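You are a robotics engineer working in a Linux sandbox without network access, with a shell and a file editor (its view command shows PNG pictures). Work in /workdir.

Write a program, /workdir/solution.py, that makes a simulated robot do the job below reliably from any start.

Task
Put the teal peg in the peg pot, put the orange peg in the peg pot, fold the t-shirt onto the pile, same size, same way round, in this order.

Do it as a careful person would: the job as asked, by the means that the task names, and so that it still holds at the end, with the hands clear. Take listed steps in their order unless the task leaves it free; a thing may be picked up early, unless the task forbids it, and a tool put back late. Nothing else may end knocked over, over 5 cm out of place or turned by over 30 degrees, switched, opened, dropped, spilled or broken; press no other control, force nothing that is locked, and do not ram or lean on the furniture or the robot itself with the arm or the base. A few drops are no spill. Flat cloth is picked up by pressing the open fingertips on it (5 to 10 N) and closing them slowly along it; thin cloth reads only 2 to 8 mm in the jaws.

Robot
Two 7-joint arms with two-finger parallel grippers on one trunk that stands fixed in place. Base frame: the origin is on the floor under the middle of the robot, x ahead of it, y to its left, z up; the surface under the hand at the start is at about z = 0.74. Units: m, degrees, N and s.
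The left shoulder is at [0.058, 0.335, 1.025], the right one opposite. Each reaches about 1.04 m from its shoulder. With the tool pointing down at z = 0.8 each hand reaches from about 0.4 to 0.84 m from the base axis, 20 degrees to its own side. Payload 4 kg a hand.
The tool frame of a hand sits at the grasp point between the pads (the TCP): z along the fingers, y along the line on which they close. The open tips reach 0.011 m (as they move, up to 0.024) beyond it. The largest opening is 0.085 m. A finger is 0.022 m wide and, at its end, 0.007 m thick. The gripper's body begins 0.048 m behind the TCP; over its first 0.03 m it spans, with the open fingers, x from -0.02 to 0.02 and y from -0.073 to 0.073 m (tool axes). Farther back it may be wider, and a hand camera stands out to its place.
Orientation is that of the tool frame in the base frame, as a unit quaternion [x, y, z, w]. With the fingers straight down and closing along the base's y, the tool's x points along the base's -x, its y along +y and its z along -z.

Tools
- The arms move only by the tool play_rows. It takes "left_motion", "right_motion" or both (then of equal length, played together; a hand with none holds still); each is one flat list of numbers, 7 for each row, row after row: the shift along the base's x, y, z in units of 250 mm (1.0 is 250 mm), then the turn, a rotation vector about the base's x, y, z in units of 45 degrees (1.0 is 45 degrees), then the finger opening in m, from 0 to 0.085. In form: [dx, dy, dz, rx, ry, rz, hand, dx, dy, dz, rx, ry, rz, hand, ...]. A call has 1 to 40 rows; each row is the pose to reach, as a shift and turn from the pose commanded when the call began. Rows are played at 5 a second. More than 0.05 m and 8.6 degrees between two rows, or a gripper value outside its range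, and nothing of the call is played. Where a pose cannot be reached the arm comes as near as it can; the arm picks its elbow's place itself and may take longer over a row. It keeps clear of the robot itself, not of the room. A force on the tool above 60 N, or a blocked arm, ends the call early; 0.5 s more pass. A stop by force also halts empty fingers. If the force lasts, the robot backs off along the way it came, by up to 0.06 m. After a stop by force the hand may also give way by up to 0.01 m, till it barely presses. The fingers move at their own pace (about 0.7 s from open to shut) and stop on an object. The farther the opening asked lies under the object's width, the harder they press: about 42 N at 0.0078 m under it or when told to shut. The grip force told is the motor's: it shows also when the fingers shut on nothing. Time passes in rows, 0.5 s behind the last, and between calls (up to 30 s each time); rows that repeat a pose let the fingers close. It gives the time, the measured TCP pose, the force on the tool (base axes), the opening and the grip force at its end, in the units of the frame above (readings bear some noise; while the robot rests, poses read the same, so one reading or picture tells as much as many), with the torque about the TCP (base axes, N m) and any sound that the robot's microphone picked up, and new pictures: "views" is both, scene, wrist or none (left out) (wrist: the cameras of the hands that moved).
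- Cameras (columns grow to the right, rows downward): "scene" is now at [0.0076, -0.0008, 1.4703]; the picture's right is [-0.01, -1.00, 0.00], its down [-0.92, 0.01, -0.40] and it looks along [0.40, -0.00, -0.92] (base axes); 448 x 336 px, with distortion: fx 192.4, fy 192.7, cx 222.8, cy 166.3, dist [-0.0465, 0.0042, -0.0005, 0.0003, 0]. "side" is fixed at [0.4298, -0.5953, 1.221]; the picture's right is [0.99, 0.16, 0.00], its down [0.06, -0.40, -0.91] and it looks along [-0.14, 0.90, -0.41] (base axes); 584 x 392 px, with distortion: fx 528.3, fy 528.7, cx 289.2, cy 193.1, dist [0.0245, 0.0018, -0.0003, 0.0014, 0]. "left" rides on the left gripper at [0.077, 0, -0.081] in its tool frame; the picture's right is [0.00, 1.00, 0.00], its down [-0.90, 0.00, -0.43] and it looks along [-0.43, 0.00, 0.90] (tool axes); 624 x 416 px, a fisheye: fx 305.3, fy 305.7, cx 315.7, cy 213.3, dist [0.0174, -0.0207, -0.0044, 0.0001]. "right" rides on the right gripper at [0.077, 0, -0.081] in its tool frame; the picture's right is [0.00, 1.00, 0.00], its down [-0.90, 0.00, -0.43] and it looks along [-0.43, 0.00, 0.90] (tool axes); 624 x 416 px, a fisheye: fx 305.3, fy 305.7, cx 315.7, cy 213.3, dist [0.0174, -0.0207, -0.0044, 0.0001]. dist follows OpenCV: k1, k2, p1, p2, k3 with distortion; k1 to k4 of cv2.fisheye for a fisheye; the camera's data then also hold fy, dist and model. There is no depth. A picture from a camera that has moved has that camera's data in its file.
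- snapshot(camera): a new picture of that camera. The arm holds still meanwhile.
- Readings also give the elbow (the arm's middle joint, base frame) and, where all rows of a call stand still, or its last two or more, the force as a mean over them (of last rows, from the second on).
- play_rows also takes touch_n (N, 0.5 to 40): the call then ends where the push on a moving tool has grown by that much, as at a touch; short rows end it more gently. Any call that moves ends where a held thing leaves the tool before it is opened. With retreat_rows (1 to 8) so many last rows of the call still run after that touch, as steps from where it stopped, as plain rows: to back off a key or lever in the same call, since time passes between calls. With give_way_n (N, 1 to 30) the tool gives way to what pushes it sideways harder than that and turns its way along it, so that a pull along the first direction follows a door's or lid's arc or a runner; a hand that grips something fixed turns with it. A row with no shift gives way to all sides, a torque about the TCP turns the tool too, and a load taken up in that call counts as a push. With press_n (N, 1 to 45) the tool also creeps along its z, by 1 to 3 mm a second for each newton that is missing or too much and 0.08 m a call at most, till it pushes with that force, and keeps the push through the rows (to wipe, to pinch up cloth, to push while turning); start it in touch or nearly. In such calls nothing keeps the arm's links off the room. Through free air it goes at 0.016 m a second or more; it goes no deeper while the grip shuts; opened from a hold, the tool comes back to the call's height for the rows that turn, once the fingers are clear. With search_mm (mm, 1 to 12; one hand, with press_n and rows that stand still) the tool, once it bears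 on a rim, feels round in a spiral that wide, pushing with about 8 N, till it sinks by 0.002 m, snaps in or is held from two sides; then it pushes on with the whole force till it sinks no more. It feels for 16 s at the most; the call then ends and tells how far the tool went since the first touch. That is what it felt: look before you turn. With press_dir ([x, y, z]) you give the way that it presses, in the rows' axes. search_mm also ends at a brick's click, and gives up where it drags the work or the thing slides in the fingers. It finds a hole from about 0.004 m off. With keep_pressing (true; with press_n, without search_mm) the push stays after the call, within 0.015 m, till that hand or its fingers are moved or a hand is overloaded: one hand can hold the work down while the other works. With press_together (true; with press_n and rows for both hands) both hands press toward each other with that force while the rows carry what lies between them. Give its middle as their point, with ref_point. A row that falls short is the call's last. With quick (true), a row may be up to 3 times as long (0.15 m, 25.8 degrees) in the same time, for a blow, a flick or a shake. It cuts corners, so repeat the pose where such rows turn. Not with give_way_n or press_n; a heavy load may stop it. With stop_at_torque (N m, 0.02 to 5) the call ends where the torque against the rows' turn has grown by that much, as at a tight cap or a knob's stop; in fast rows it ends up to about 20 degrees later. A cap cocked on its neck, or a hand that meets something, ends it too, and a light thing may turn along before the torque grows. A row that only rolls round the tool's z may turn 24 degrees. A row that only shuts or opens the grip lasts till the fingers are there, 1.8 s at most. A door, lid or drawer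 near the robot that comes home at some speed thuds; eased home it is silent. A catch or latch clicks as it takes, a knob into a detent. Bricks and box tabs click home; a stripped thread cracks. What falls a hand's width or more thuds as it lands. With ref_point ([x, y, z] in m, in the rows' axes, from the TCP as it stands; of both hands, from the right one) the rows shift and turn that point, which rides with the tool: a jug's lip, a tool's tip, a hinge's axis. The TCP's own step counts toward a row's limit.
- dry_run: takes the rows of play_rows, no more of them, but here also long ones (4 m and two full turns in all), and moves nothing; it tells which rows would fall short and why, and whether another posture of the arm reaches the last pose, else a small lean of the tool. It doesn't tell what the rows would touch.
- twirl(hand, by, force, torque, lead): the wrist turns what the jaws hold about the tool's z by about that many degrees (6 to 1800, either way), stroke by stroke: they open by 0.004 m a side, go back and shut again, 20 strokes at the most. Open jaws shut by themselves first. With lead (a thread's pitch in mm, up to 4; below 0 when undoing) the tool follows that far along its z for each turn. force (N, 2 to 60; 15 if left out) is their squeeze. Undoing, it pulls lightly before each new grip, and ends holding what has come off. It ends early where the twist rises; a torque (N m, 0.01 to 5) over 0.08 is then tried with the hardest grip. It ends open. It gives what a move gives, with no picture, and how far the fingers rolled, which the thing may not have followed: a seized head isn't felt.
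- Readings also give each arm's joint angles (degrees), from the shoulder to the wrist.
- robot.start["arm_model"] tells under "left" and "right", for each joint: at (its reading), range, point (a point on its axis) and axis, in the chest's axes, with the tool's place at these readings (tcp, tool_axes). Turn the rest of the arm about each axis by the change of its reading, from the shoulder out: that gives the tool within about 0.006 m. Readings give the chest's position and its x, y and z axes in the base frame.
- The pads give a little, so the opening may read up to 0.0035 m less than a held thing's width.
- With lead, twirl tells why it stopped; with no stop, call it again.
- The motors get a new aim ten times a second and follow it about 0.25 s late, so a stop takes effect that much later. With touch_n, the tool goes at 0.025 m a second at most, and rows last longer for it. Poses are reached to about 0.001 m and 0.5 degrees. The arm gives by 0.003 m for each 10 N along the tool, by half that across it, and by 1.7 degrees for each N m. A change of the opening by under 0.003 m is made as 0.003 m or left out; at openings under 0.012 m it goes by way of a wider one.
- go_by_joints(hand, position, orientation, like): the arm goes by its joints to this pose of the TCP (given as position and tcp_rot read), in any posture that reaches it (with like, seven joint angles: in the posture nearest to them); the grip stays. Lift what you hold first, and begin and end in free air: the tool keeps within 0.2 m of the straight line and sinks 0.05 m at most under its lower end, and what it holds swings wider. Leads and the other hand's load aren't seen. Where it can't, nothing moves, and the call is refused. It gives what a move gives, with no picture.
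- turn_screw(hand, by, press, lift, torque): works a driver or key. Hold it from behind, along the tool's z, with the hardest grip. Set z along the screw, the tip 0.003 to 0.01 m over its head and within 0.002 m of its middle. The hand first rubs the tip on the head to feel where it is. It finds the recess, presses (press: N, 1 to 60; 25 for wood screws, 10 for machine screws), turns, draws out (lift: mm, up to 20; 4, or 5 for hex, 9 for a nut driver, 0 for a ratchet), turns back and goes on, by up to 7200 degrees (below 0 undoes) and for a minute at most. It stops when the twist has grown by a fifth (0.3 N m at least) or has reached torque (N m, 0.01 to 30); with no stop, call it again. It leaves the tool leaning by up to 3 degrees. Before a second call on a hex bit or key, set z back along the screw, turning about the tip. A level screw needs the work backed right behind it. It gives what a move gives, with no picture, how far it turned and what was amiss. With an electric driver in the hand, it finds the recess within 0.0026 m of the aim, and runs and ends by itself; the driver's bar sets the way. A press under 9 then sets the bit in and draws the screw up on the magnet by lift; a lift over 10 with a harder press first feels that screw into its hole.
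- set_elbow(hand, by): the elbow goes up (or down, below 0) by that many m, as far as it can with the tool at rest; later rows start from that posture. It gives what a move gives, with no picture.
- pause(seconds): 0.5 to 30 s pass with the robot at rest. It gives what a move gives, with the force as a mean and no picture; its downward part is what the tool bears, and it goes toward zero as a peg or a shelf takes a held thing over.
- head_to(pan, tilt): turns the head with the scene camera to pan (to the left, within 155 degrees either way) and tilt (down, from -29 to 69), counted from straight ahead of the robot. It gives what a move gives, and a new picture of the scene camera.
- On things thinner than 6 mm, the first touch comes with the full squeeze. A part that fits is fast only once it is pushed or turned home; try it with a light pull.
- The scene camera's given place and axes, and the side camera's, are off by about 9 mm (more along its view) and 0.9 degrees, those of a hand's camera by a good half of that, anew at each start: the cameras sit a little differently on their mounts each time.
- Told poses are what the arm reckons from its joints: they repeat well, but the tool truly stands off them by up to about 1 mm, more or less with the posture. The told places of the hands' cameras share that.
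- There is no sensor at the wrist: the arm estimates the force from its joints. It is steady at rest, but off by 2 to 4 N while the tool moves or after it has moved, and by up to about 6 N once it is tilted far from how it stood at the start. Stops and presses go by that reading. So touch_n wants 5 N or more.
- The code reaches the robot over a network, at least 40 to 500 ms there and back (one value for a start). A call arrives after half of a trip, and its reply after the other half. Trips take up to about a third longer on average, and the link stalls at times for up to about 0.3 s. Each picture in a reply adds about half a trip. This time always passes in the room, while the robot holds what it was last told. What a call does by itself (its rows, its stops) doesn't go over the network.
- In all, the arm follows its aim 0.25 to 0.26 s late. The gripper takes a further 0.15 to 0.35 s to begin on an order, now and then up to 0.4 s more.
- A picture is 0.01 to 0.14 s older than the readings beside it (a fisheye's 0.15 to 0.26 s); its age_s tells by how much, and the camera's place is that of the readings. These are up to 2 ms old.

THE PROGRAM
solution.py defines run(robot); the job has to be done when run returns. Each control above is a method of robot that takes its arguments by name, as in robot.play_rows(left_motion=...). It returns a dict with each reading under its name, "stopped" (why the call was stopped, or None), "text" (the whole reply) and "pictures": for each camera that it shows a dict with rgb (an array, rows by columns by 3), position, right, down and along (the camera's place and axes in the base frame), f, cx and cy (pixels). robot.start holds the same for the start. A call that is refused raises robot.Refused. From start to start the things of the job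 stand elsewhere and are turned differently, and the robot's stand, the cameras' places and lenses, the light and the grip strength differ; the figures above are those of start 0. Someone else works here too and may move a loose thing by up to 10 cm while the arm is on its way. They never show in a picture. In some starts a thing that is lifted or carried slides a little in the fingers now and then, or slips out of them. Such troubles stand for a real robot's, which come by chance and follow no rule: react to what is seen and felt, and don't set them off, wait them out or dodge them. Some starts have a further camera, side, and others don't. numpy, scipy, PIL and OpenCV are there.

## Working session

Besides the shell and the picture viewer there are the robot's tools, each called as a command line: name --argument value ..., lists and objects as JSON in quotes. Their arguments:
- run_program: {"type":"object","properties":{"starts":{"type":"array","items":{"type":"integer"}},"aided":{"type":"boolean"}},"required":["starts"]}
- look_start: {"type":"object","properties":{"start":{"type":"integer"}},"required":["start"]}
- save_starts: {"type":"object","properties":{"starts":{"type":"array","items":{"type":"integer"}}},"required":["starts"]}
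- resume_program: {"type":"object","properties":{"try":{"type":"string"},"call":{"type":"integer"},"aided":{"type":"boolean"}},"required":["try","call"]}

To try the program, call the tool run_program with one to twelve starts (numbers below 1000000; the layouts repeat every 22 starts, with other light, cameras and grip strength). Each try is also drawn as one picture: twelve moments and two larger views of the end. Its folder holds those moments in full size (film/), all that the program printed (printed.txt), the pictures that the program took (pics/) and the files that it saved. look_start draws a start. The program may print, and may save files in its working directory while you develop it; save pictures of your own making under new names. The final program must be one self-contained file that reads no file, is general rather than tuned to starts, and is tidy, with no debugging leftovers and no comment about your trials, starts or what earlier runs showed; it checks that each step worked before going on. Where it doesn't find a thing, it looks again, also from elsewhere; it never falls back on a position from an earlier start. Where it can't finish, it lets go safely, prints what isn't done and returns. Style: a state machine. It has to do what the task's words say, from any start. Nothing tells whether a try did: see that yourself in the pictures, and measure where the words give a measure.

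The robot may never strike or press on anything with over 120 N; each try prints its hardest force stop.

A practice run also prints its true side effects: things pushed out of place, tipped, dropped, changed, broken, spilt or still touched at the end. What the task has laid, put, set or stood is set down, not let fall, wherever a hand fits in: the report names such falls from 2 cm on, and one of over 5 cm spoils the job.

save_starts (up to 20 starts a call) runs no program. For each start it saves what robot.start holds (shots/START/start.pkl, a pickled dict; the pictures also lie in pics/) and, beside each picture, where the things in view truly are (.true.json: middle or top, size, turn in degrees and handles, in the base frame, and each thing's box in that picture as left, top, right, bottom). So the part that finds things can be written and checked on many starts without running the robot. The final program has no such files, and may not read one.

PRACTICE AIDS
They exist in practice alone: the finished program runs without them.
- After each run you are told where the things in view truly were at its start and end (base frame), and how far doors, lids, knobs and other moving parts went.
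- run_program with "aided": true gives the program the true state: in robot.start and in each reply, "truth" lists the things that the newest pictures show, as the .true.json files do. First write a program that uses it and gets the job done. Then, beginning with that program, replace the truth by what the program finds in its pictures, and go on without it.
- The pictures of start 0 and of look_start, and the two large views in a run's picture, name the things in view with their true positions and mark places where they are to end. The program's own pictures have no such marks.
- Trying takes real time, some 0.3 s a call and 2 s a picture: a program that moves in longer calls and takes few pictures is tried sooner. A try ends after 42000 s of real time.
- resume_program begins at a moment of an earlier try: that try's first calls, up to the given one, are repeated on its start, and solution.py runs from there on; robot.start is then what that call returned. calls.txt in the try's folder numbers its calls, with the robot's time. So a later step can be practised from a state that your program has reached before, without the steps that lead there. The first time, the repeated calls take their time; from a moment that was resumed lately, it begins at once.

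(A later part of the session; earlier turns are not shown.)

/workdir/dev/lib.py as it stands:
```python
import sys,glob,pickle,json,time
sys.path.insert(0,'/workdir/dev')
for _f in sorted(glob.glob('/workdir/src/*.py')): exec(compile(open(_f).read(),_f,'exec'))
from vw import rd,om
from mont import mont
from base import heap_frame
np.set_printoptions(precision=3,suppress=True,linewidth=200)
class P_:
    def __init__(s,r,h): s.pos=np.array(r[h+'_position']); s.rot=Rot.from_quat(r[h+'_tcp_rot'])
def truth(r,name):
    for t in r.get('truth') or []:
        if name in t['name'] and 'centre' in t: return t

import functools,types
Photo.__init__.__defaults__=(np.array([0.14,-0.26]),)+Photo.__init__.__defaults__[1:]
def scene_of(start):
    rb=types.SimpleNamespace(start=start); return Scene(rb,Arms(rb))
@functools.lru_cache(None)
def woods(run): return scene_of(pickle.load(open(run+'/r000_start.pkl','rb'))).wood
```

run_program --starts '[383,384,386,389,391,395,405,406,408,411,413,417]' --aided true

```text
start 383: the program ran to its end; ended at 351 s after 113 calls; force stops 0; side effects: none; picture: runs/028_start383/film.png
truly, at the start (base frame, m): teal peg middle [0.589, 0.119, 0.754], turned -25.0 degrees; peg pot top [0.718, 0.106, 0.75], turned -87.0 degrees; orange peg middle [0.456, 0.128, 0.748], turned -166.0 degrees; yellow t-shirt middle [0.685, -0.176, 0.775], its own corners (two of the hem, then the upper outer ends) [[0.64, -0.189, 0.743], [0.682, -0.189, 0.741], [0.742, -0.24, 0.741], [0.648, -0.078, 0.741]], the middle of its top edge [0.735, -0.153, 0.746], 21% lying open; peg mat middle [0.653, 0.102, 0.743], turned -87.0 degrees; peg pot middle [0.718, 0.106, 0.766], turned -87.0 degrees; folded blue t-shirt middle [0.651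, -0.544, 0.78], turned -82.0 degrees; folded green t-shirt middle [0.662, -0.534, 0.759], turned -84.0 degrees; clothes board middle [0.655, -0.539, 0.744], turned -83.0 degrees
truly, at the end (base frame, m): teal peg middle [0.719, 0.126, 0.758], turned 1.0 degrees; peg pot top [0.718, 0.106, 0.75], turned -87.0 degrees; orange peg middle [0.721, 0.085, 0.758], turned -175.0 degrees; yellow t-shirt middle [0.649, -0.541, 0.806], its own corners (two of the hem, then the upper outer ends) [[0.726, -0.509, 0.804], [0.732, -0.546, 0.799], [0.652, -0.557, 0.795], [0.649, -0.529, 0.811]], the middle of its top edge [0.753, -0.505, 0.792], 24% lying open; folded blue t-shirt middle [0.651, -0.544, 0.78], turned -82.0 degrees; folded green t-shirt middle [0.662, -0.534, 0.759], turned -84.0 degrees; clothes board middle [0.655, -0.539, 0.744], turned -83.0 degrees

start 384: the program ran to its end; ended at 315 s after 101 calls; force stops 0; side effects: none; picture: runs/028_start384/film.png
truly, at the start (base frame, m): teal peg middle [0.47, 0.166, 0.748], turned -97.0 degrees; peg pot top [0.722, 0.18, 0.75], turned -93.0 degrees; orange peg middle [0.6, 0.158, 0.754], turned -3.0 degrees; yellow t-shirt middle [0.631, -0.176, 0.775], its own corners (two of the hem, then the upper outer ends) [[0.589, -0.194, 0.743], [0.63, -0.189, 0.741], [0.695, -0.233, 0.741], [0.584, -0.083, 0.741]], the middle of its top edge [0.679, -0.148, 0.746], 21% lying open; peg mat middle [0.658, 0.184, 0.743], turned -93.0 degrees; folded blue t-shirt middle [0.592, -0.532, 0.78], turned -63.0 degrees; folded green t-shirt middle [0.599, -0.528, 0.759], turned -66.0 degrees; clothes board middle [0.595, -0.526, 0.744], turned -64.0 degrees
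truly, at the end (base frame, m): teal peg middle [0.728, 0.199, 0.758], turned 177.0 degrees; peg pot top [0.723, 0.18, 0.75], turned -93.0 degrees; orange peg middle [0.724, 0.157, 0.758], turned -6.0 degrees; yellow t-shirt middle [0.577, -0.54, 0.806], its own corners (two of the hem, then the upper outer ends) [[0.657, -0.51, 0.795], [0.665, -0.532, 0.799], [0.561, -0.511, 0.809], [0.586, -0.55, 0.805]], the middle of its top edge [0.671, -0.48, 0.792], 25% lying open; folded blue t-shirt middle [0.592, -0.532, 0.78], turned -63.0 degrees; folded green t-shirt middle [0.599, -0.528, 0.759], turned -66.0 degrees; clothes board middle [0.595, -0.526, 0.744], turned -64.0 degrees

start 386: the program ran to its end; ended at 346 s after 112 calls; force stops 0; side effects: none; picture: runs/028_start386/film.png
truly, at the start (base frame, m): teal peg middle [0.521, 0.165, 0.751], turned 37.0 degrees; peg pot top [0.741, 0.161, 0.75], turned -107.0 degrees; orange peg middle [0.607, 0.12, 0.753], turned 81.0 degrees; yellow t-shirt middle [0.653, -0.033, 0.775], its own corners (two of the hem, then the upper outer ends) [[0.607, -0.036, 0.743], [0.648, -0.045, 0.741], [0.695, -0.108, 0.741], [0.639, 0.07, 0.741]], the middle of its top edge [0.707, -0.022, 0.746], 21% lying open; peg mat middle [0.679, 0.18, 0.743], turned -107.0 degrees; peg pot middle [0.741, 0.161, 0.766], turned -107.0 degrees
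truly, at the end (base frame, m): teal peg middle [0.748, 0.181, 0.758], turned -15.0 degrees; peg pot top [0.741, 0.161, 0.75], turned -107.0 degrees; orange peg middle [0.736, 0.143, 0.758], turned -16.0 degrees; yellow t-shirt middle [0.775, -0.534, 0.804], its own corners (two of the hem, then the upper outer ends) [[0.852, -0.515, 0.798], [0.85, -0.562, 0.804], [0.797, -0.58, 0.803], [0.802, -0.563, 0.812]], the middle of its top edge [0.883, -0.488, 0.792], 28% lying open
Not done: the t-shirt isn't folded neatly on the pile

start 389: the program ran to its end; ended at 402 s after 125 calls; force stops 0; side effects: none; picture: runs/028_start389/film.png
truly, at the start (base frame, m): teal peg middle [0.536, -0.003, 0.752], turned 127.0 degrees; peg pot top [0.654, 0.086, 0.75], turned -100.0 degrees; orange peg middle [0.557, 0.093, 0.754], turned -91.0 degrees; yellow t-shirt middle [0.609, -0.232, 0.775], its own corners (two of the hem, then the upper outer ends) [[0.566, -0.248, 0.743], [0.607, -0.245, 0.741], [0.67, -0.292, 0.741], [0.566, -0.137, 0.741]], the middle of its top edge [0.658, -0.206, 0.746], 21% lying open; peg mat middle [0.594, 0.096, 0.743], turned -85.0 degrees; peg pot middle [0.654, 0.086, 0.766], turned -100.0 degrees; folded blue t-shirt middle [0.623, -0.58, 0.78], turned -62.0 degrees; folded green t-shirt middle [0.629, -0.576, 0.759], turned -64.0 degrees; clothes board middle [0.625, -0.574, 0.744], turned -63.0 degrees
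truly, at the end (base frame, m): teal peg middle [0.659, 0.109, 0.758], turned 168.0 degrees; peg pot top [0.656, 0.089, 0.75], turned -102.0 degrees; orange peg middle [0.651, 0.069, 0.758], turned -14.0 degrees; yellow t-shirt middle [0.607, -0.58, 0.806], its own corners (two of the hem, then the upper outer ends) [[0.665, -0.523, 0.8], [0.679, -0.545, 0.797], [0.618, -0.599, 0.801], [0.6, -0.582, 0.808]], the middle of its top edge [0.708, -0.527, 0.793], 25% lying open; folded blue t-shirt middle [0.623, -0.58, 0.78], turned -62.0 degrees; folded green t-shirt middle [0.629, -0.576, 0.759], turned -64.0 degrees; clothes board middle [0.625, -0.574, 0.744], turned -63.0 degrees

start 391: the program ran to its end; ended at 346 s after 108 calls; force stops 0; side effects: none; picture: runs/028_start391/film.png
truly, at the start (base frame, m): teal peg middle [0.53, 0.059, 0.752], turned -96.0 degrees; peg pot top [0.71, 0.115, 0.75], turned -103.0 degrees; orange peg middle [0.623, 0.146, 0.754], turned 54.0 degrees; yellow t-shirt middle [0.582, -0.125, 0.775], its own corners (two of the hem, then the upper outer ends) [[0.536, -0.116, 0.743], [0.573, -0.135, 0.741], [0.602, -0.208, 0.741], [0.595, -0.021, 0.741]], the middle of its top edge [0.637, -0.128, 0.746], 21% lying open; peg mat middle [0.646, 0.13, 0.743], turned -103.0 degrees; peg pot middle [0.71, 0.115, 0.766], turned -103.0 degrees
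truly, at the end (base frame, m): teal peg middle [0.714, 0.134, 0.758], turned 168.0 degrees; peg pot top [0.71, 0.115, 0.75], turned -103.0 degrees; orange peg middle [0.711, 0.095, 0.758], turned -13.0 degrees; yellow t-shirt middle [0.666, -0.555, 0.805], its own corners (two of the hem, then the upper outer ends) [[0.732, -0.511, 0.806], [0.762, -0.549, 0.801], [0.651, -0.55, 0.809], [0.68, -0.548, 0.809]], the middle of its top edge [0.776, -0.523, 0.792], 25% lying open; folded blue t-shirt middle [0.682, -0.555, 0.78], turned -71.0 degrees

start 395: the program ran to its end; ended at 357 s after 112 calls; force stops 0; side effects: none; picture: runs/028_start395/film.png
truly, at the start (base frame, m): teal peg middle [0.519, 0.437, 0.748], turned -60.0 degrees; peg pot top [0.712, 0.611, 0.75], turned -83.0 degrees; orange peg middle [0.624, 0.519, 0.753], turned -47.0 degrees; yellow t-shirt middle [0.648, 0.234, 0.775], its own corners (two of the hem, then the upper outer ends) [[0.603, 0.224, 0.743], [0.644, 0.222, 0.741], [0.701, 0.167, 0.741], [0.618, 0.334, 0.741]], the middle of its top edge [0.7, 0.254, 0.746], 20% lying open; folded blue t-shirt middle [0.563, -0.138, 0.78], turned -61.0 degrees; folded green t-shirt middle [0.569, -0.133, 0.759], turned -64.0 degrees; clothes board middle [0.565, -0.131, 0.744], turned -62.0 degrees; peg mat middle [0.647, 0.602, 0.743], turned -83.0 degrees; peg pot middle [0.712, 0.611, 0.766], turned -83.0 degrees
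truly, at the end (base frame, m): teal peg middle [0.714, 0.63, 0.758], turned -173.0 degrees; peg pot top [0.712, 0.611, 0.75], turned -83.0 degrees; orange peg middle [0.714, 0.59, 0.758], turned 6.0 degrees; yellow t-shirt middle [0.554, -0.138, 0.813], its own corners (two of the hem, then the upper outer ends) [[0.618, -0.069, 0.806], [0.654, -0.123, 0.803], [0.555, -0.149, 0.797], [0.59, -0.139, 0.828]], the middle of its top edge [0.499, -0.12, 0.823], 19% lying open; peg mat middle [0.647, 0.602, 0.743], turned -83.0 degrees
Not done: the t-shirt isn't folded neatly on the pile

start 405: the program ran to its end; ended at 334 s after 108 calls; force stops 0; side effects: none; picture: runs/028_start405/film.png
truly, at the start (base frame, m): teal peg middle [0.589, 0.119, 0.754], turned -25.0 degrees; peg pot top [0.718, 0.106, 0.75], turned -87.0 degrees; orange peg middle [0.456, 0.129, 0.748], turned -166.0 degrees; yellow t-shirt middle [0.685, -0.176, 0.775], its own corners (two of the hem, then the upper outer ends) [[0.64, -0.189, 0.743], [0.682, -0.189, 0.741], [0.742, -0.239, 0.741], [0.648, -0.078, 0.741]], the middle of its top edge [0.735, -0.153, 0.746], 21% lying open; peg mat middle [0.653, 0.102, 0.743], turned -87.0 degrees; folded blue t-shirt middle [0.651, -0.544, 0.78], turned -82.0 degrees; folded green t-shirt middle [0.663, -0.533, 0.759], turned -84.0 degrees; peg pot middle [0.718, 0.106, 0.766], turned -87.0 degrees; clothes board middle [0.656, -0.539, 0.744], turned -83.0 degrees
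truly, at the end (base frame, m): teal peg middle [0.724, 0.127, 0.758], turned 3.0 degrees; peg pot top [0.718, 0.106, 0.75], turned -87.0 degrees; orange peg middle [0.72, 0.087, 0.758], turned -176.0 degrees; yellow t-shirt middle [0.644, -0.553, 0.805], its own corners (two of the hem, then the upper outer ends) [[0.714, -0.527, 0.797], [0.723, -0.551, 0.798], [0.616, -0.538, 0.8], [0.669, -0.579, 0.809]], the middle of its top edge [0.757, -0.554, 0.792], 24% lying open; folded blue t-shirt middle [0.651, -0.544, 0.78], turned -82.0 degrees; folded green t-shirt middle [0.663, -0.533, 0.759], turned -84.0 degrees; clothes board middle [0.656, -0.539, 0.744], turned -83.0 degrees

start 406: the program ran to its end; ended at 482 s after 148 calls; force stops 0; side effects: none; picture: runs/028_start406/film.png
truly, at the start (base frame, m): teal peg middle [0.47, 0.166, 0.748], turned -97.0 degrees; peg pot top [0.722, 0.18, 0.75], turned -93.0 degrees; orange peg middle [0.6, 0.158, 0.754], turned -3.0 degrees; yellow t-shirt middle [0.631, -0.176, 0.775], its own corners (two of the hem, then the upper outer ends) [[0.589, -0.194, 0.743], [0.63, -0.189, 0.741], [0.695, -0.233, 0.741], [0.584, -0.083, 0.741]], the middle of its top edge [0.679, -0.148, 0.746], 21% lying open; peg mat middle [0.657, 0.184, 0.743], turned -93.0 degrees
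truly, at the end (base frame, m): teal peg middle [0.727, 0.197, 0.758], turned 175.0 degrees; peg pot top [0.722, 0.18, 0.75], turned -93.0 degrees; orange peg middle [0.724, 0.158, 0.758], turned -5.0 degrees; yellow t-shirt middle [0.582, -0.537, 0.807], its own corners (two of the hem, then the upper outer ends) [[0.616, -0.468, 0.806], [0.645, -0.514, 0.8], [0.583, -0.566, 0.808], [0.583, -0.467, 0.802]], the middle of its top edge [0.683, -0.492, 0.792], 24% lying open; folded blue t-shirt middle [0.592, -0.532, 0.78], turned -63.0 degrees; folded green t-shirt middle [0.599, -0.527, 0.759], turned -66.0 degrees; clothes board middle [0.595, -0.526, 0.744], turned -64.0 degrees

start 408: the program ran to its end; ended at 357 s after 111 calls; force stops 0; side effects: none; picture: runs/028_start408/film.png
truly, at the start (base frame, m): teal peg middle [0.521, 0.165, 0.751], turned 37.0 degrees; peg pot top [0.741, 0.161, 0.75], turned -107.0 degrees; orange peg middle [0.608, 0.12, 0.753], turned 81.0 degrees; yellow t-shirt middle [0.653, -0.033, 0.775], its own corners (two of the hem, then the upper outer ends) [[0.607, -0.036, 0.743], [0.648, -0.045, 0.741], [0.695, -0.108, 0.741], [0.639, 0.07, 0.741]], the middle of its top edge [0.707, -0.022, 0.746], 21% lying open
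truly, at the end (base frame, m): teal peg middle [0.747, 0.181, 0.758], turned -16.0 degrees; peg pot top [0.741, 0.161, 0.75], turned -107.0 degrees; orange peg middle [0.735, 0.142, 0.758], turned -16.0 degrees; yellow t-shirt middle [0.766, -0.508, 0.805], its own corners (two of the hem, then the upper outer ends) [[0.842, -0.49, 0.801], [0.851, -0.515, 0.801], [0.75, -0.504, 0.8], [0.765, -0.492, 0.804]], the middle of its top edge [0.881, -0.494, 0.792], 25% lying open

start 411: the program ran to its end; ended at 329 s after 106 calls; force stops 0; side effects: none; picture: runs/028_start411/film.png
truly, at the start (base frame, m): teal peg middle [0.536, -0.003, 0.752], turned 127.0 degrees; peg pot top [0.654, 0.086, 0.75], turned -100.0 degrees; orange peg middle [0.557, 0.093, 0.754], turned -91.0 degrees; yellow t-shirt middle [0.609, -0.232, 0.775], its own corners (two of the hem, then the upper outer ends) [[0.566, -0.248, 0.743], [0.607, -0.245, 0.741], [0.67, -0.292, 0.741], [0.566, -0.137, 0.741]], the middle of its top edge [0.658, -0.206, 0.746], 21% lying open; peg mat middle [0.594, 0.096, 0.743], turned -85.0 degrees; peg pot middle [0.654, 0.086, 0.766], turned -100.0 degrees; folded blue t-shirt middle [0.623, -0.58, 0.78], turned -62.0 degrees; folded green t-shirt middle [0.629, -0.576, 0.759], turned -64.0 degrees
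truly, at the end (base frame, m): teal peg middle [0.656, 0.107, 0.758], turned 170.0 degrees; peg pot top [0.654, 0.086, 0.75], turned -100.0 degrees; orange peg middle [0.647, 0.069, 0.758], turned 170.0 degrees; yellow t-shirt middle [0.607, -0.586, 0.806], its own corners (two of the hem, then the upper outer ends) [[0.663, -0.531, 0.801], [0.683, -0.559, 0.802], [0.596, -0.577, 0.804], [0.609, -0.577, 0.806]], the middle of its top edge [0.709, -0.54, 0.792], 25% lying open; folded blue t-shirt middle [0.623, -0.58, 0.78], turned -62.0 degrees; folded green t-shirt middle [0.629, -0.576, 0.759], turned -64.0 degrees; clothes board middle [0.625, -0.574, 0.744], turned -63.0 degrees

start 413: the program ran to its end; ended at 362 s after 110 calls; force stops 0; side effects: none; picture: runs/028_start413/film.png
truly, at the start (base frame, m): teal peg middle [0.53, 0.059, 0.752], turned -96.0 degrees; peg pot top [0.71, 0.115, 0.75], turned -103.0 degrees; orange peg middle [0.623, 0.146, 0.754], turned 54.0 degrees; yellow t-shirt middle [0.582, -0.125, 0.775], its own corners (two of the hem, then the upper outer ends) [[0.536, -0.116, 0.743], [0.573, -0.135, 0.741], [0.602, -0.208, 0.741], [0.595, -0.021, 0.741]], the middle of its top edge [0.637, -0.128, 0.746], 21% lying open; peg mat middle [0.646, 0.13, 0.743], turned -103.0 degrees; peg pot middle [0.71, 0.115, 0.766], turned -103.0 degrees; folded blue t-shirt middle [0.682, -0.555, 0.78], turned -71.0 degrees
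truly, at the end (base frame, m): teal peg middle [0.721, 0.132, 0.758], turned -13.0 degrees; peg pot top [0.71, 0.115, 0.75], turned -103.0 degrees; orange peg middle [0.709, 0.095, 0.758], turned -13.0 degrees; yellow t-shirt middle [0.666, -0.55, 0.806], its own corners (two of the hem, then the upper outer ends) [[0.727, -0.525, 0.805], [0.73, -0.537, 0.797], [0.673, -0.567, 0.8], [0.704, -0.579, 0.804]], the middle of its top edge [0.78, -0.522, 0.792], 25% lying open; folded blue t-shirt middle [0.682, -0.555, 0.78], turned -71.0 degrees

start 417: the program ran to its end; ended at 382 s after 119 calls; force stops 0; side effects: none; picture: runs/028_start417/film.png
truly, at the start (base frame, m): teal peg middle [0.519, 0.437, 0.748], turned -60.0 degrees; peg pot top [0.712, 0.611, 0.75], turned -83.0 degrees; orange peg middle [0.624, 0.519, 0.753], turned -47.0 degrees; yellow t-shirt middle [0.648, 0.234, 0.775], its own corners (two of the hem, then the upper outer ends) [[0.603, 0.224, 0.743], [0.644, 0.222, 0.741], [0.701, 0.167, 0.741], [0.618, 0.334, 0.741]], the middle of its top edge [0.7, 0.254, 0.746], 20% lying open; folded blue t-shirt middle [0.563, -0.138, 0.78], turned -61.0 degrees; folded green t-shirt middle [0.569, -0.133, 0.759], turned -64.0 degrees; clothes board middle [0.565, -0.131, 0.744], turned -62.0 degrees; peg mat middle [0.647, 0.602, 0.743], turned -83.0 degrees; peg pot middle [0.712, 0.611, 0.766], turned -83.0 degrees
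truly, at the end (base frame, m): teal peg middle [0.709, 0.63, 0.758], turned -173.0 degrees; peg pot top [0.712, 0.611, 0.75], turned -83.0 degrees; orange peg middle [0.715, 0.592, 0.758], turned 7.0 degrees; yellow t-shirt middle [0.554, -0.14, 0.809], its own corners (two of the hem, then the upper outer ends) [[0.618, -0.095, 0.792], [0.631, -0.141, 0.8], [0.567, -0.168, 0.807], [0.53, -0.131, 0.8]], the middle of its top edge [0.624, -0.067, 0.792], 23% lying open; peg mat middle [0.647, 0.602, 0.743], turned -83.0 degrees
```

```bash
cd /workdir && ls runs | tail -15 && wc -l src/*.py && cat dev/ev.py | head -80
```

```text
025_start232
025_start233
027_start228
028_start383
028_start384
028_start386
028_start389
028_start391
028_start395
028_start405
028_start406
028_start408
028_start411
028_start413
028_start417
   24 src/00_head.py
  260 src/10_motion.py
  225 src/20_vision.py
  194 src/30_things.py
  190 src/40_scene.py
  187 src/50_handling.py
  152 src/55_folding.py
  130 src/57_stacking.py
  194 src/60_job.py
 1556 total
# evaluation from pics/ alone: ev.py BATCH [starts] cols [stages]
import sys,os; sys.path.insert(0,'/workdir/dev')
from lib import *
MOUNT=np.array([[0,1,0],[-.9028,0,-.4301],[-.4301,0,.9028]])
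def pic(f):
    d=json.load(open(f[:-4]+'.json')); d['rgb']=cv2.imread(f)[...,::-1].copy(); return d
def pose_of(d):
    A=np.array([d['right'],d['down'],d['along']]); R=Rot.from_matrix(A.T@MOUNT); return types.SimpleNamespace(rot=R,pos=np.array(d['position'])-R.apply(CAMERA))
class Run:
    def __init__(s,b,n):
        s.dir=f'/workdir/runs/{b}_start{n}'; s.looks={}
        for f in sorted(glob.glob(s.dir+'/pics/*.png')):
            k,c=os.path.basename(f)[:-4].split('_')
            if c in HANDS: s.looks.setdefault(int(k),{})[c]=f
        P={h:pic(s.looks[0][h]) for h in HANDS}; u=np.mean([pose_of(P[h]).pos for h in HANDS],0)[:2]; g=level_grid(u+.15*unit(heading(u)),.28,45,TABLE)
        s.wood={h:Photo(P[h]).wood_tint(g) for h in HANDS}; s.off={}
        for h in HANDS:
            c=[]
            for k in [k for k in s.looks if h in s.looks[k]][:6]:
                d=pic(s.looks[k][h]); c.append(mount_offset(d,pose_of(d),.085))
                if c[-1][1]>.3: break
            s.off[h]=max(c,key=lambda t:t[1])[0] if c else np.zeros(3)
    def photos(s,k):
        out=[]
        for h,f in s.looks[k].items():
            d=pic(f); p=pose_of(d); out.append(Photo(d,s.wood[h],s.off[h],p.pos+p.rot.apply([.011,0,tip_reach(.085)])))
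        return out
def view(phs,fr,z,half,res):
    a,l=np.meshgrid(np.arange(half,-half,-res),np.arange(half,-half,-res),indexing='ij'); P3=np.dstack([fr.point(a,l),np.full_like(a,z)])
    im=np.zeros(a.shape+(3,),np.uint8); best=np.full(a.shape,9.)
    for ph in phs:
        uv=ph.project(P3).astype(np.float32); I=cv2.remap(np.ascontiguousarray(ph.data['rgb'][...,::-1]),uv[...,0],uv[...,1],cv2.INTER_CUBIC)
        d=np.linalg.norm(P3[...,:2]-ph.position[:2],axis=-1)+3*~ph.shows(ph.clear,P3); k=d<best; im[k]=I[k]; best[k]=d[k]
    return im,lambda q:np.round(np.stack([half-np.asarray(q)[...,1],half-np.asarray(q)[...,0]],-1)/res).astype(np.int32)
ANY=Box(Frame(np.zeros(2),0),9,9); mm=lambda v:np.round(np.array(v)*1000).astype(int).tolist()
if __name__=='__main__':
  ims=[];lab=[]; mode=sys.argv[4] if len(sys.argv)>4 else 'end'
  for n in eval(sys.argv[2]):
    R=Run(sys.argv[1],n); two=[k for k in R.looks if k and len(R.looks[k])==2]
    if mode!='end':
        for k in (two if mode=='all' else [two[i] for i in eval(mode)]):
            phs=R.photos(k); c=np.mean([p.ground([[p.data['cx'],p.data['cy']*.6]],TABLE)[0] for p in phs],0); o=find_shirt(phs,c,CLOTH); c=o.centre if o else c
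            ims.append(view(phs,Frame(c,0),.746,.28,.00175)[0]); lab.append(f'{n} {k}')
        continue
    pile=None; ends=[]
    for k in [k for k in R.looks if k>two[-1] and 'right' in R.looks[k]]:
        phs=R.photos(k); o=pile and find_shirt(phs,pile.centre,PILE_TOP+.012)
        if o and pile.distance(o.centre)<0: ends.append((k,phs,o))
        else: pile=find_pile(phs[0],ANY) or pile
    if not ends: print(n,'not on the pile'); continue
    for k,phs,o in ends:
        b=o.box(pile.frame.angle); L=pile.frame.local(o.points); lo,hi=L.min(0),L.max(0); h=np.array([pile.length,pile.width])/2
        print(n,'looks',len(two),'pile',mm(2*h),'size',mm([b.length,b.width]),'overhang back/collar',mm([-lo[0]-h[0],hi[0]-h[0]]),'right/left',mm([-lo[1]-h[1],hi[1]-h[1]]),'fill',round(o.area/b.length/b.width,2))
    im,px=view(phs,pile.frame,.803,.16,.001); cv2.polylines(im,[px(np.array([[1,1],[1,-1],[-1,-1],[-1,1]])*h)],True,(255,0,0),1); ims.append(im); lab.append(f'{n}')
  cv2.imwrite('/workdir/tmp/a.png',mont(ims,int(sys.argv[3]),lab))
```

```bash
cd /workdir && cat src/57_stacking.py
```

```text
# ---------------------------------------------------------------- stacking

CARRY_HEIGHT, LANDING_HEIGHTS = 0.12, (0.066, 0.03, 0.01)
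CARRY_LEAN, MOST_LEAN = 35, 72
# Held on a slanting line, the shirt's ends droop less and land flatter.
BEST_SKEW, MOST_SKEW = 20, 30
# The share of the skew by which the shirt turns in the hands.
SKEW_TURN = 0.125
# How far the upper half creeps over the lower one for each hand that lies level as it lets go.
CREEP = 0.016
EDGE_SWEEP, LONGEST_PULL = 0.06, 0.13
# How far an edge that has just been gripped stretches before the shirt follows it.
GIVE = 0.008


class Transfer:
    """A way to carry the folded shirt onto the pile between both hands.

    The hands hold it on a line through its middle, which is turned from straight across
    by `skew` degrees. Where the hand `behind` can't reach far enough, the shirt is set down
    short by `shortfall` along that line, and the other hand pulls it the rest of the way.
    """

    def __init__(self, handling, shirt, skew):
        self.arms, self.shirt, self.skew = handling.arms, shirt, skew
        pile = handling.scene.pile.frame
        angle = pile.angle - SKEW_TURN * skew
        self.goal = Frame(pile.origin - shirt.length / 2 * unit(angle), angle)
        self.behind = OTHER[self.arms.nearest(pile.origin)]
        self.grips = self.held = None
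        self.shortfall = math.inf
        with suppress(Stuck):
            middle = shirt.frame.point(handling.scene.pile.length / 2, 0)
            self.grips = both(lambda hand: handling.around_edge(hand, shirt.edge(SIDE[hand], middle, skew), TABLE))
            self.plan({hand: grip.shut(grip.pose) for hand, grip in self.grips.items()})

    def plan(self, held):
        """Finds the least shortfall for hands that hold the shirt at these poses."""
        self.held = held
        self.shortfall = next(filter(self.within_reach, np.arange(0, LONGEST_PULL + 0.03, 0.004)), self.shortfall)

    def within_reach(self, shortfall):
        with suppress(Stuck):
            leans = [np.linalg.norm(pose.lean) for station in self.landing(shortfall) for pose in station.values()]
            return max(leans) < MOST_LEAN
        return False

    def outward(self, hand, place=None):
        """The way from the shirt's middle to a hand."""
        return SIDE[hand] * unit((place or self.goal).angle + 90 + self.skew)

    def short_of_goal(self, shortfall):
        return Frame(self.goal.origin + shortfall * self.outward(self.behind), self.goal.angle)

    def rest_of_way(self):
        """The pull that makes up for the shortfall; lengthwise it is kept short, as it draws that end out."""
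        ahead, left = self.goal.local(self.short_of_goal(self.shortfall).origin)
        return self.goal.origin - self.goal.point(0.7 * ahead, left)

    def holding(self, place, height):
        """The poses that have the shirt in that frame, so high over the pile's top."""
        def pose(hand):
            frame, held = self.shirt.frame, self.held[hand]
            point = at(place.point(*frame.local(held.tips[:2])), PILE_TOP + height)
            lean = -self.outward(hand, place) * CARRY_LEAN
            return self.arms.reaching(hand, point, held.yaw + place.angle - frame.angle, 0.0, lean)

        return both(pose)

    def flight(self):
        start, end = self.shirt.frame, self.short_of_goal(self.shortfall)
        places = map(Frame, np.linspace(start.origin, end.origin, 5), np.linspace(start.angle, end.angle, 5))
        return [self.holding(place, CARRY_HEIGHT) for place in places]

    def landing(self, shortfall):
        return [self.holding(self.short_of_goal(shortfall), height) for height in LANDING_HEIGHTS]

    def creep(self):
        """How far to the left the upper half will creep; it goes the way that the fingers point."""
        return CREEP * sum(pose.fingers[:2] @ self.goal.left for pose in self.landing(self.shortfall)[-1].values())


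class Stacking:
    """The moves that bring the folded shirt onto the pile."""

    def __init__(self, handling):
        self.handling, self.arms = handling, handling.arms

    def best_transfer(self, shirt, most_skew=MOST_SKEW):
        transfers = [Transfer(self.handling, shirt, skew) for skew in range(most_skew, -most_skew - 1, -10)]
        transfer = min(transfers, key=lambda way: way.shortfall + 0.0005 * abs(abs(way.skew) - BEST_SKEW))
        if transfer.shortfall > LONGEST_PULL:
            raise Stuck("the hands can't both reach the pile")
        return transfer

    def carry_over(self, shirt, most_skew):
        """Takes the shirt by both its sides and carries it, level, onto the pile."""
        handling, transfer = self.handling, self.best_transfer(shirt, most_skew)
        handling.pinch(transfer.grips, wanted=ALL_LAYERS)
        transfer.plan(dict(self.arms.pose))
        handling.carry(*transfer.flight(), step=0.035)
        handling.carry(*transfer.landing(transfer.shortfall), step=0.02)
        sweeps = both(lambda hand: at(transfer.outward(hand) * EDGE_SWEEP, 0))
        if transfer.shortfall > 0.006:
            handling.release({transfer.behind: sweeps[transfer.behind]})
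            self.pull(OTHER[transfer.behind], transfer.rest_of_way())
        else:
            handling.release(sweeps)

    def shift(self, outline, shift):
        """Moves the shirt that lies on the pile, by the edge that looks the way it has to go."""
        edge = Spread(outline, Frame(outline.centre, heading(shift) - 90)).edge(1, outline.centre)
        hand = self.arms.nearest(edge.origin)
        self.arms.make_way_for(hand)
        self.handling.pinch({hand: self.handling.around_edge(hand, edge, PILE_TOP + 0.003)}, wanted=ALL_LAYERS)
        self.pull(hand, shift + GIVE * unit(heading(shift)))

    def pull(self, hand, shift):
        """Draws the shirt over the pile by the held edge, which is lifted to make up for the cloth's give."""
        held, way = self.arms.pose[hand], unit(heading(shift))
        lift = 0.025 + 0.5 * min(np.linalg.norm(shift), 0.05)

        def station(share, height):
            point = at(held.tips[:2] + shift * share, PILE_TOP + height)
            return {hand: self.arms.reaching(hand, point, held.yaw, 0.0, -way * CARRY_LEAN)}

        self.handling.carry(station(0.2, lift), station(0.8, lift), station(1.0, 0.01), step=0.02)
        self.handling.release({hand: at(way * EDGE_SWEEP, 0)})
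```

```bash
cd /workdir && cat src/55_folding.py
```

```text
# ---------------------------------------------------------------- folding

SHIRT_LENGTH, CUFF_SPAN, COLLAR_HEIGHT = 0.435, 0.445, 0.014
# How much cloth the round edge of a fold takes up.
SIDE_ROUNDING, END_ROUNDING = 0.003, 0.015
# How far the sides of the folded shirt fan out once it is folded across.
FANNING = 0.005
# How far several pinched layers stand out along the fingers before they bend.
STIFF_LENGTH = 0.025
# Jaws that read less than THIN hold only the very edge, and have that much farther to go.
THIN, THIN_ALLOWANCE = 0.0026, 0.008
# The room that the cloth and the hands need about a lane, as discs (ahead, to either side, radius).
ROOM_FACE_UP = [(0.03, 0.15, 0.05), (0.1, 0.16, 0.0), (0.17, 0.21, 0.03), (0.23, 0.21, 0.01), (0.28, 0.2, 0.0)]
ROOM_FACE_DOWN = [(0.0, 0.07, 0.0), (0.05, 0.15, 0.0), (0.12, 0.21, 0.04), (0.2, 0.17, 0.0), (0.27, 0.16, 0.0),
                  (0.34, 0.16, 0.0), (0.42, 0.16, 0.04)]


class Folding:
    """The two-handed moves that make a heap into a folded t-shirt.

    A lane is a frame on the table that looks away from the robot; the shirt is laid along it.
    """

    def __init__(self, handling):
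        self.handling, self.arms, self.scene = handling, handling.arms, handling.scene

    def along(self, lane, grips, *way, turn=0):
        """Stations over a lane, at points (ahead, to either side, height); the jaws close at `turn` to it."""
        def pose(hand, ahead, aside, height):
            yaw = grips[hand].pose.yaw
            point = at(lane.point(ahead, SIDE[hand] * aside), TABLE + height)
            return self.arms.reaching(hand, point, yaw + wrap(lane.angle + turn + 90 - yaw, 180), 0.0)

        return [{hand: pose(hand, *point) for hand in HANDS} for point in way]

    def lay_by_cuffs(self, heap, lane):
        """Lifts the heap by the cuffs, which stick out of it, and lays it with its hem toward the robot."""
        arms, handling, table = self.arms, self.handling, self.scene.table.frame
        cuffs = farthest_corners(heap, table.left)

        def grip(hand, twist):
            point = cuffs[hand].point(0.012, 0)
            yaw = arms.yaw_closing(hand, point, cuffs[hand].angle + 90 + twist, table.angle + 200 + 90 * SIDE[hand])
            return Grip(arms.standing(hand, at(point, self.scene.level(point) + 0.0005), yaw, 0.04), cuffs[hand].ahead)

        for twists in sorted(product(range(-60, 61, 20), repeat=2), key=np.linalg.norm):
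            grips = {hand: grip(hand, twist) for hand, twist in zip(HANDS, twists)}
            if handling.has_room(grips):
                break
        half = CUFF_SPAN / 2 - 0.011
        hanging = self.along(lane, grips, (0.05, 0.17, 0.336), (-0.02, half, 0.346))
        laying = self.along(lane, grips, (0.27, half, 0.11), (0.26, half - 0.02, 0.012))
        handling.pinch(grips, approach=0.2)
        handling.carry(*hanging)
        handling.carry(*laying, step=0.04)
        handling.let_go(both(lambda hand: PINCH_OPENING))

    def near_corners(self, shirt):
        """The grips on the corners of a hem that lies toward the robot; the jaws close across the hem."""
        left, right = (shirt.frame.point(*shirt.extreme([-1.5, SIDE[hand]], ahead=(0, 0.08))) for hand in HANDS)
        shirt = Spread(shirt.outline, Frame((left + right) / 2, heading(left - right) - 90))

        def grip(hand):
            side = SIDE[hand]
            end = shirt.end(-1, side * (np.linalg.norm(left - right) / 2 - 0.015))
            edge = Frame(shirt.frame.point(end, side * (shirt.side(side, end + 0.025) - 0.009)), shirt.frame.angle)
            return self.handling.at_edge(hand, edge, 0.034, shirt.frame.angle + 90)

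        return both(grip)

    def far_corner(self, shirt, hand):
        """The grip on that hand's corner of a hem that lies away from the robot; the jaws close across the side."""
        edge = shirt.flank(SIDE[hand], shirt.extreme([1, SIDE[hand]])[0] - 0.025, 90)
        return self.handling.at_edge(hand, edge, 0.026, lean=20 * shirt.frame.ahead)

    def lay_by_hem(self, shirt, lane, hem_is_near):
        """Hangs the shirt from the corners of its hem and draws it out, face down and collar toward the robot."""
        arms, handling = self.arms, self.handling
        grips = handling.pinch(self.near_corners(shirt) if hem_is_near else both(partial(self.far_corner, shirt)))
        half = np.linalg.norm(grips["left"].taken - grips["right"].taken) / 2 + 0.004
        end, turn = SHIRT_LENGTH - 0.022, 0 if hem_is_near else 90
        lift = at(shirt.frame.ahead * (0.04 if hem_is_near else -0.1), 0.2)
        lifted = {hand: arms.reaching(hand, pose.tips + lift, pose.yaw, 0.0) for hand, pose in arms.pose.items()}
        handling.carry(lifted, *self.along(lane, grips, (0.04, half, 0.42), (-0.03, half, end + 0.025), turn=turn))
        handling.carry(*self.along(lane, grips, (end - 0.22, half, 0.23), (end - 0.03, half, 0.03),
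                                   (end, half, 0.008), turn=turn))
        handling.release(both(lambda hand: at(lane.ahead * 0.03, 0)))

    def lay_by_shoulders(self, shirt, lane):
        """Hangs the shirt from its shoulders and draws it out once more, still face down."""
        handling, half, bite = self.handling, 0.13, 0.024
        grips = handling.pinch(both(lambda hand: handling.at_edge(
            hand, shirt.shoulder(SIDE[hand], half + 0.004), bite, shirt.frame.angle + 90)))
        end = 0.035 + bite
        hang = SHIRT_LENGTH - end + 0.025
        handling.carry(*self.along(lane, grips, (0.15, half, 0.22), (0.36, half, hang), (0.5, half, hang + 0.01)))
        handling.carry(*self.along(lane, grips, (end + 0.215, half, 0.22), (end + 0.025, half, 0.03),
                                   (end, half, 0.008)))
        handling.release(both(lambda hand: at(lane.ahead * -0.02, 0.008)))

    def fold_side(self, shirt, own, line, cuff_height):
        """Folds the side of the hand `own` in, about a line that far from the middle.

        That hand takes the hem's corner, and the other one reaches across for the cuff.
        """
        arms, handling, frame = self.arms, self.handling, shirt.frame
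        side, across = SIDE[own], OTHER[own]

        def mirrored(hand, grip, stretch):
            ahead, left = frame.local(grip.taken)
            out = min(2 * (line + SIDE_ROUNDING) - side * left, side * left)
            return frame.point(ahead + stretch, side * (out - THIN_ALLOWANCE * (arms.width(hand) < THIN)))

        sleeve = shirt.extreme([-0.2, side], ahead=(0.08, 0.14))[0] - 0.015
        cuff_edge = shirt.flank(side, sleeve, 50)
        along_arm = unit(arms.bearing(across, cuff_edge.origin))
        leaning = handling.at_edge(across, cuff_edge, 0.027, lean=36 * along_arm).pose
        arms.make_way_for(across)
        cuff = handling.pinch({across: handling.at_edge(across, cuff_edge, 0.028, leaning.yaw)})[across]
        arms.move({across: arms.reaching(across, arms.pose[across].tips + UP * 0.012, leaning.yaw, 0.0, leaning.lean)})
        hem = handling.pinch({own: self.far_corner(shirt, own)}, approach=0.2)[own]
        hem_end = at(mirrored(own, hem, 0.005), TABLE + 0.01)
        cuff_end = at(mirrored(across, cuff, -0.005), TABLE + cuff_height)
        handling.swing({own: arms.reaching(own, hem_end, hem.pose.yaw, 0.0, hem.pose.lean),
                        across: arms.reaching(across, cuff_end, leaning.yaw - side * 60, 0.0, leaning.lean * 0.3)}, 0.6)
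        handling.release({own: at(-side * frame.left * 0.04, 0), across: at(-side * frame.left * 0.03, 0)})
        home = at(frame.point(sleeve, -side * 0.1), TABLE + 0.1)
        arms.move({across: arms.reaching(across, home, leaning.yaw, PINCH_OPENING, leaning.lean / 2),
                   **arms.rising([own], 0.92)})

    def fold_across(self, shirt, length, aside):
        """Folds the collar's half over the hem's half, to that length and with the collar so far to the left."""
        handling, frame = self.handling, shirt.frame
        yaw = frame.angle + (270 if frame.origin @ frame.left > 0 else 90)

        def grip(hand):
            left = SIDE[hand] * 0.069
            edge = Frame(frame.point(max(shirt.end(-1, left), COLLAR_HEIGHT), left), frame.angle)
            return handling.at_edge(hand, edge, 0.036, yaw, -SIDE[hand] * 12 * frame.left, opening=0.04)

        def folded(hand, grip):
            ahead, left = frame.local(grip.taken)
            point = at(frame.point(2 * (length + END_ROUNDING) - ahead, left + aside), TABLE + 0.022)
            pose = self.arms.reaching(hand, point, grip.pose.yaw, 0.0, grip.pose.lean)
            sideways = (pose.fingers - grip.pose.fingers)[:2] @ frame.left
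            return pose.moved(at(-STIFF_LENGTH * sideways * frame.left, 0))

        grips = handling.pinch(both(grip), wanted=FOUR_LAYERS)
        handling.swing({hand: folded(hand, grip) for hand, grip in grips.items()}, 0.55)
        handling.release(both(lambda hand: at(frame.ahead * 0.05, 0)))
```

```bash
cd /workdir && cat src/60_job.py
```

```text
# ---------------------------------------------------------------- the job

TOLERANCE, MOST_OVERHANG = 0.025, 0.015


class Job:
    """The state machine. Each state returns the next one, and the last returns None."""

    ATTEMPTS = 6

    def __init__(self, robot):
        self.arms = Arms(robot)
        self.scene = Scene(robot, self.arms)
        self.handling = Handling(self.arms, self.scene)
        self.folding, self.stacking = Folding(self.handling), Stacking(self.handling)
        self.visits = Counter()
        self.potted = {}
        self.shirt = None
        self.stacked = False

    def run(self):
        state = self.survey
        while state:
            self.visits[state] += 1
            if self.visits[state] > self.ATTEMPTS:
                raise Stuck(f"the step {state.__name__} keeps failing")
            try:
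                state = state()
            except Slipped:
                state = self.recover(state)

    def recover(self, state):
        """Lets go after a miss or a slip, and sees whether that step can be done again."""
        self.handling.put_down()
        if state in (self.spread_by_cuffs, self.straighten):
            return state
        self.shirt = self.scene.spread(self.shirt.frame, self.shirt.length)
        return self.first_ready(state)

    def first_ready(self, *states):
        """The first of these states for which the shirt lies as it must; failing all, it is hung up anew."""
        shirt = self.shirt
        face_down = shirt.length > 0.33 and not self.scene.print_shows(shirt.outline)
        drawn_out = face_down and shirt.length > 0.39
        ready = {
            self.turn_over: shirt.length > 0.22 and shirt.span > 0.35 and 0.24 < shirt.width(0.15, 0.4) < 0.35,
            self.free_shoulders: face_down and shirt.width(0.7, 0.92) > 0.26,
            self.smooth_out: face_down and shirt.width(0.52, 0.92) > 0.2 and shirt.centred(0.52, 0.92).shoulders_out(),
            self.fold_left_side: drawn_out and shirt.span > 0.26,
            self.fold_right_side: drawn_out and shirt.local[:, 1].max() < 0.125,
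            self.fold_across: drawn_out and shirt.span < 0.22,
            self.stack: shirt.length < 0.3 and shirt.span < 0.25,
        }
        return next((state for state in (*states, self.free_shoulders) if ready[state]), self.spread_by_cuffs)

    def not_done(self):
        pegs = [f"the {colour} peg isn't in the pot" for colour in PEGS if colour not in self.potted]
        return pegs if self.stacked else pegs + ["the t-shirt isn't folded neatly on the pile"]

    def survey(self):
        self.scene.overview()
        self.scene.calibrate("right")
        self.scene.look_at_pile()
        self.scene.calibrate("left")
        self.scene.look_at_pot()
        return self.put_teal_peg

    def put_teal_peg(self):
        return self.put_orange_peg if self.put_peg("teal") else self.put_teal_peg

    def put_orange_peg(self):
        if not self.put_peg("orange"):
            return self.put_orange_peg
        self.scene.look_at_mat()
        return self.spread_by_cuffs

    def put_peg(self, colour):
        """Tries to put a peg into the pot, and tells whether it lies there now.

        A peg that meets the rim may have slid lengthwise in the fingers; it is tried farther either way.
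        """
        scene, handling = self.scene, self.handling
        hand = self.arms.nearest(scene.pot.centre)
        middle = handling.take_peg(hand, scene.peg(colour, hand))
        if middle is None:
            return False
        for slid in (0, 0.007, -0.007, 0.014, -0.014, 0):
            if not handling.holds_peg(hand) or handling.set_peg(hand, middle + [slid, 0, 0], self.potted.values()):
                break
            scene.look_at_pot(hand, grip=0.0)
        else:
            raise Stuck(f"the {colour} peg doesn't go into the pot")
        self.potted = scene.pegs_in_pot()
        return colour in self.potted

    def spread_by_cuffs(self):
        lane = self.scene.lane(ROOM_FACE_UP)
        self.folding.lay_by_cuffs(self.scene.heap(), lane)
        self.shirt = self.scene.spread(lane, 0.27)
        return self.first_ready(self.turn_over)

    def turn_over(self):
        return self.hang_by_hem(hem_is_near=True)

    def free_shoulders(self):
        """Hung up by the hem once more, a shoulder or the collar that lies tucked under falls free."""
        return self.hang_by_hem(hem_is_near=False)

    def hang_by_hem(self, hem_is_near):
        lane = self.scene.lane(ROOM_FACE_DOWN)
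        self.folding.lay_by_hem(self.shirt, lane, hem_is_near)
        self.shirt = self.scene.spread(lane, SHIRT_LENGTH)
        return self.first_ready(self.smooth_out)

    def smooth_out(self):
        lane = self.scene.lane(ROOM_FACE_DOWN)
        self.folding.lay_by_shoulders(self.shirt.centred(0.52, 0.92), lane)
        shirt = self.scene.spread(lane, SHIRT_LENGTH).centred(0.52, 0.92)
        self.shirt = shirt.through_neck()
        if shirt.collar is None and self.visits[self.free_shoulders] < 3:
            return self.first_ready(self.free_shoulders)
        smooth = shirt.length > 0.425 and shirt.width(0.52, 0.92) > 0.3 and abs(shirt.neck) < 0.025
        if smooth or self.visits[self.smooth_out] > 3:
            return self.first_ready(self.fold_left_side, self.smooth_out)
        return self.first_ready(self.smooth_out)

    def fold_left_side(self):
        self.folding.fold_side(self.shirt, "left", self.scene.pile.width / 2 - FANNING, 0.01)
        self.shirt = self.scene.spread(self.shirt.frame, self.shirt.length)
        return self.first_ready(self.fold_right_side, self.fold_left_side)

    def fold_right_side(self):
        """Makes up for half of what the left fold came out too wide or too narrow."""
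        line = self.scene.pile.width / 2 - FANNING
        surplus = np.median([self.shirt.side(1, ahead) for ahead in np.linspace(0.06, 0.4, 9)]) - line
        self.folding.fold_side(self.shirt, "right", line - np.clip(surplus / 2, -0.005, 0.012), 0.022)
        self.shirt = self.scene.spread(self.shirt.frame, self.shirt.length)
        return self.first_ready(self.fold_across, self.fold_right_side)

    def fold_across(self):
        """Lays the upper half to a side by as much as it will creep back on the way to the pile."""
        strip, length = self.shirt.centred(0.15, 0.9), self.scene.pile.length
        self.folding.fold_across(strip, length, -self.stacking.best_transfer(strip.beyond(length)).creep())
        self.shirt = self.scene.spread(Frame(strip.frame.point(length, 0), strip.frame.angle), length)
        return self.first_ready(self.stack, self.fold_across)

    def stack(self):
        self.scene.look_at_pile()
        self.stacking.carry_over(self.shirt.centred(0.15, 0.8), MOST_SKEW if self.visits[self.stack] == 1 else 10)
        return self.straighten

    def straighten(self):
        """Compares the shirt with the pile, and pulls it into place if it lies off."""
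        pile, outline = self.scene.pile, self.scene.on_pile()
        if outline is None or pile.distance(outline.centre) > 0:
            return self.recover(self.stack)
        box = outline.box(pile.frame.angle)
        offset = pile.frame.local(box.centre)
        surplus = np.array([box.length - pile.length, box.width - pile.width])
        overhang, misfit = abs(offset) + surplus / 2, abs(offset) + abs(surplus) / 2
        self.stacked = max(*misfit, *abs(surplus)) <= TOLERANCE
        astray = (overhang > MOST_OVERHANG) | (misfit > 0.75 * TOLERANCE)
        # The open end, at the collar, gives no hold: the shirt can be pulled only back or to a side.
        astray &= [offset[0] > GIVE, abs(offset[1]) > GIVE]
        if not astray.any() or self.visits[self.straighten] > 3:
            return self.finish
        axis = (misfit * astray).argmax()
        self.stacking.shift(outline, -offset[axis] * unit(pile.frame.angle + 90 * axis))
        return self.straighten

    def finish(self):
        """Makes sure that both pegs are still in the pot, and draws the hands back."""
        self.potted = self.scene.pegs_in_pot()
        for colour in PEGS:
            if colour not in self.potted:
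                self.put_peg(colour)
                return self.finish
        self.arms.rest(*HANDS)
        return None


def run(robot):
    job = Job(robot)
    try:
        job.run()
    except (Stuck, robot.Refused) as reason:
        print("Giving up:", reason)
        with suppress(Stuck, robot.Refused):
            job.handling.put_down()
            job.arms.rest(*HANDS)
    for missing in job.not_done():
        print("Not done:", missing)
```

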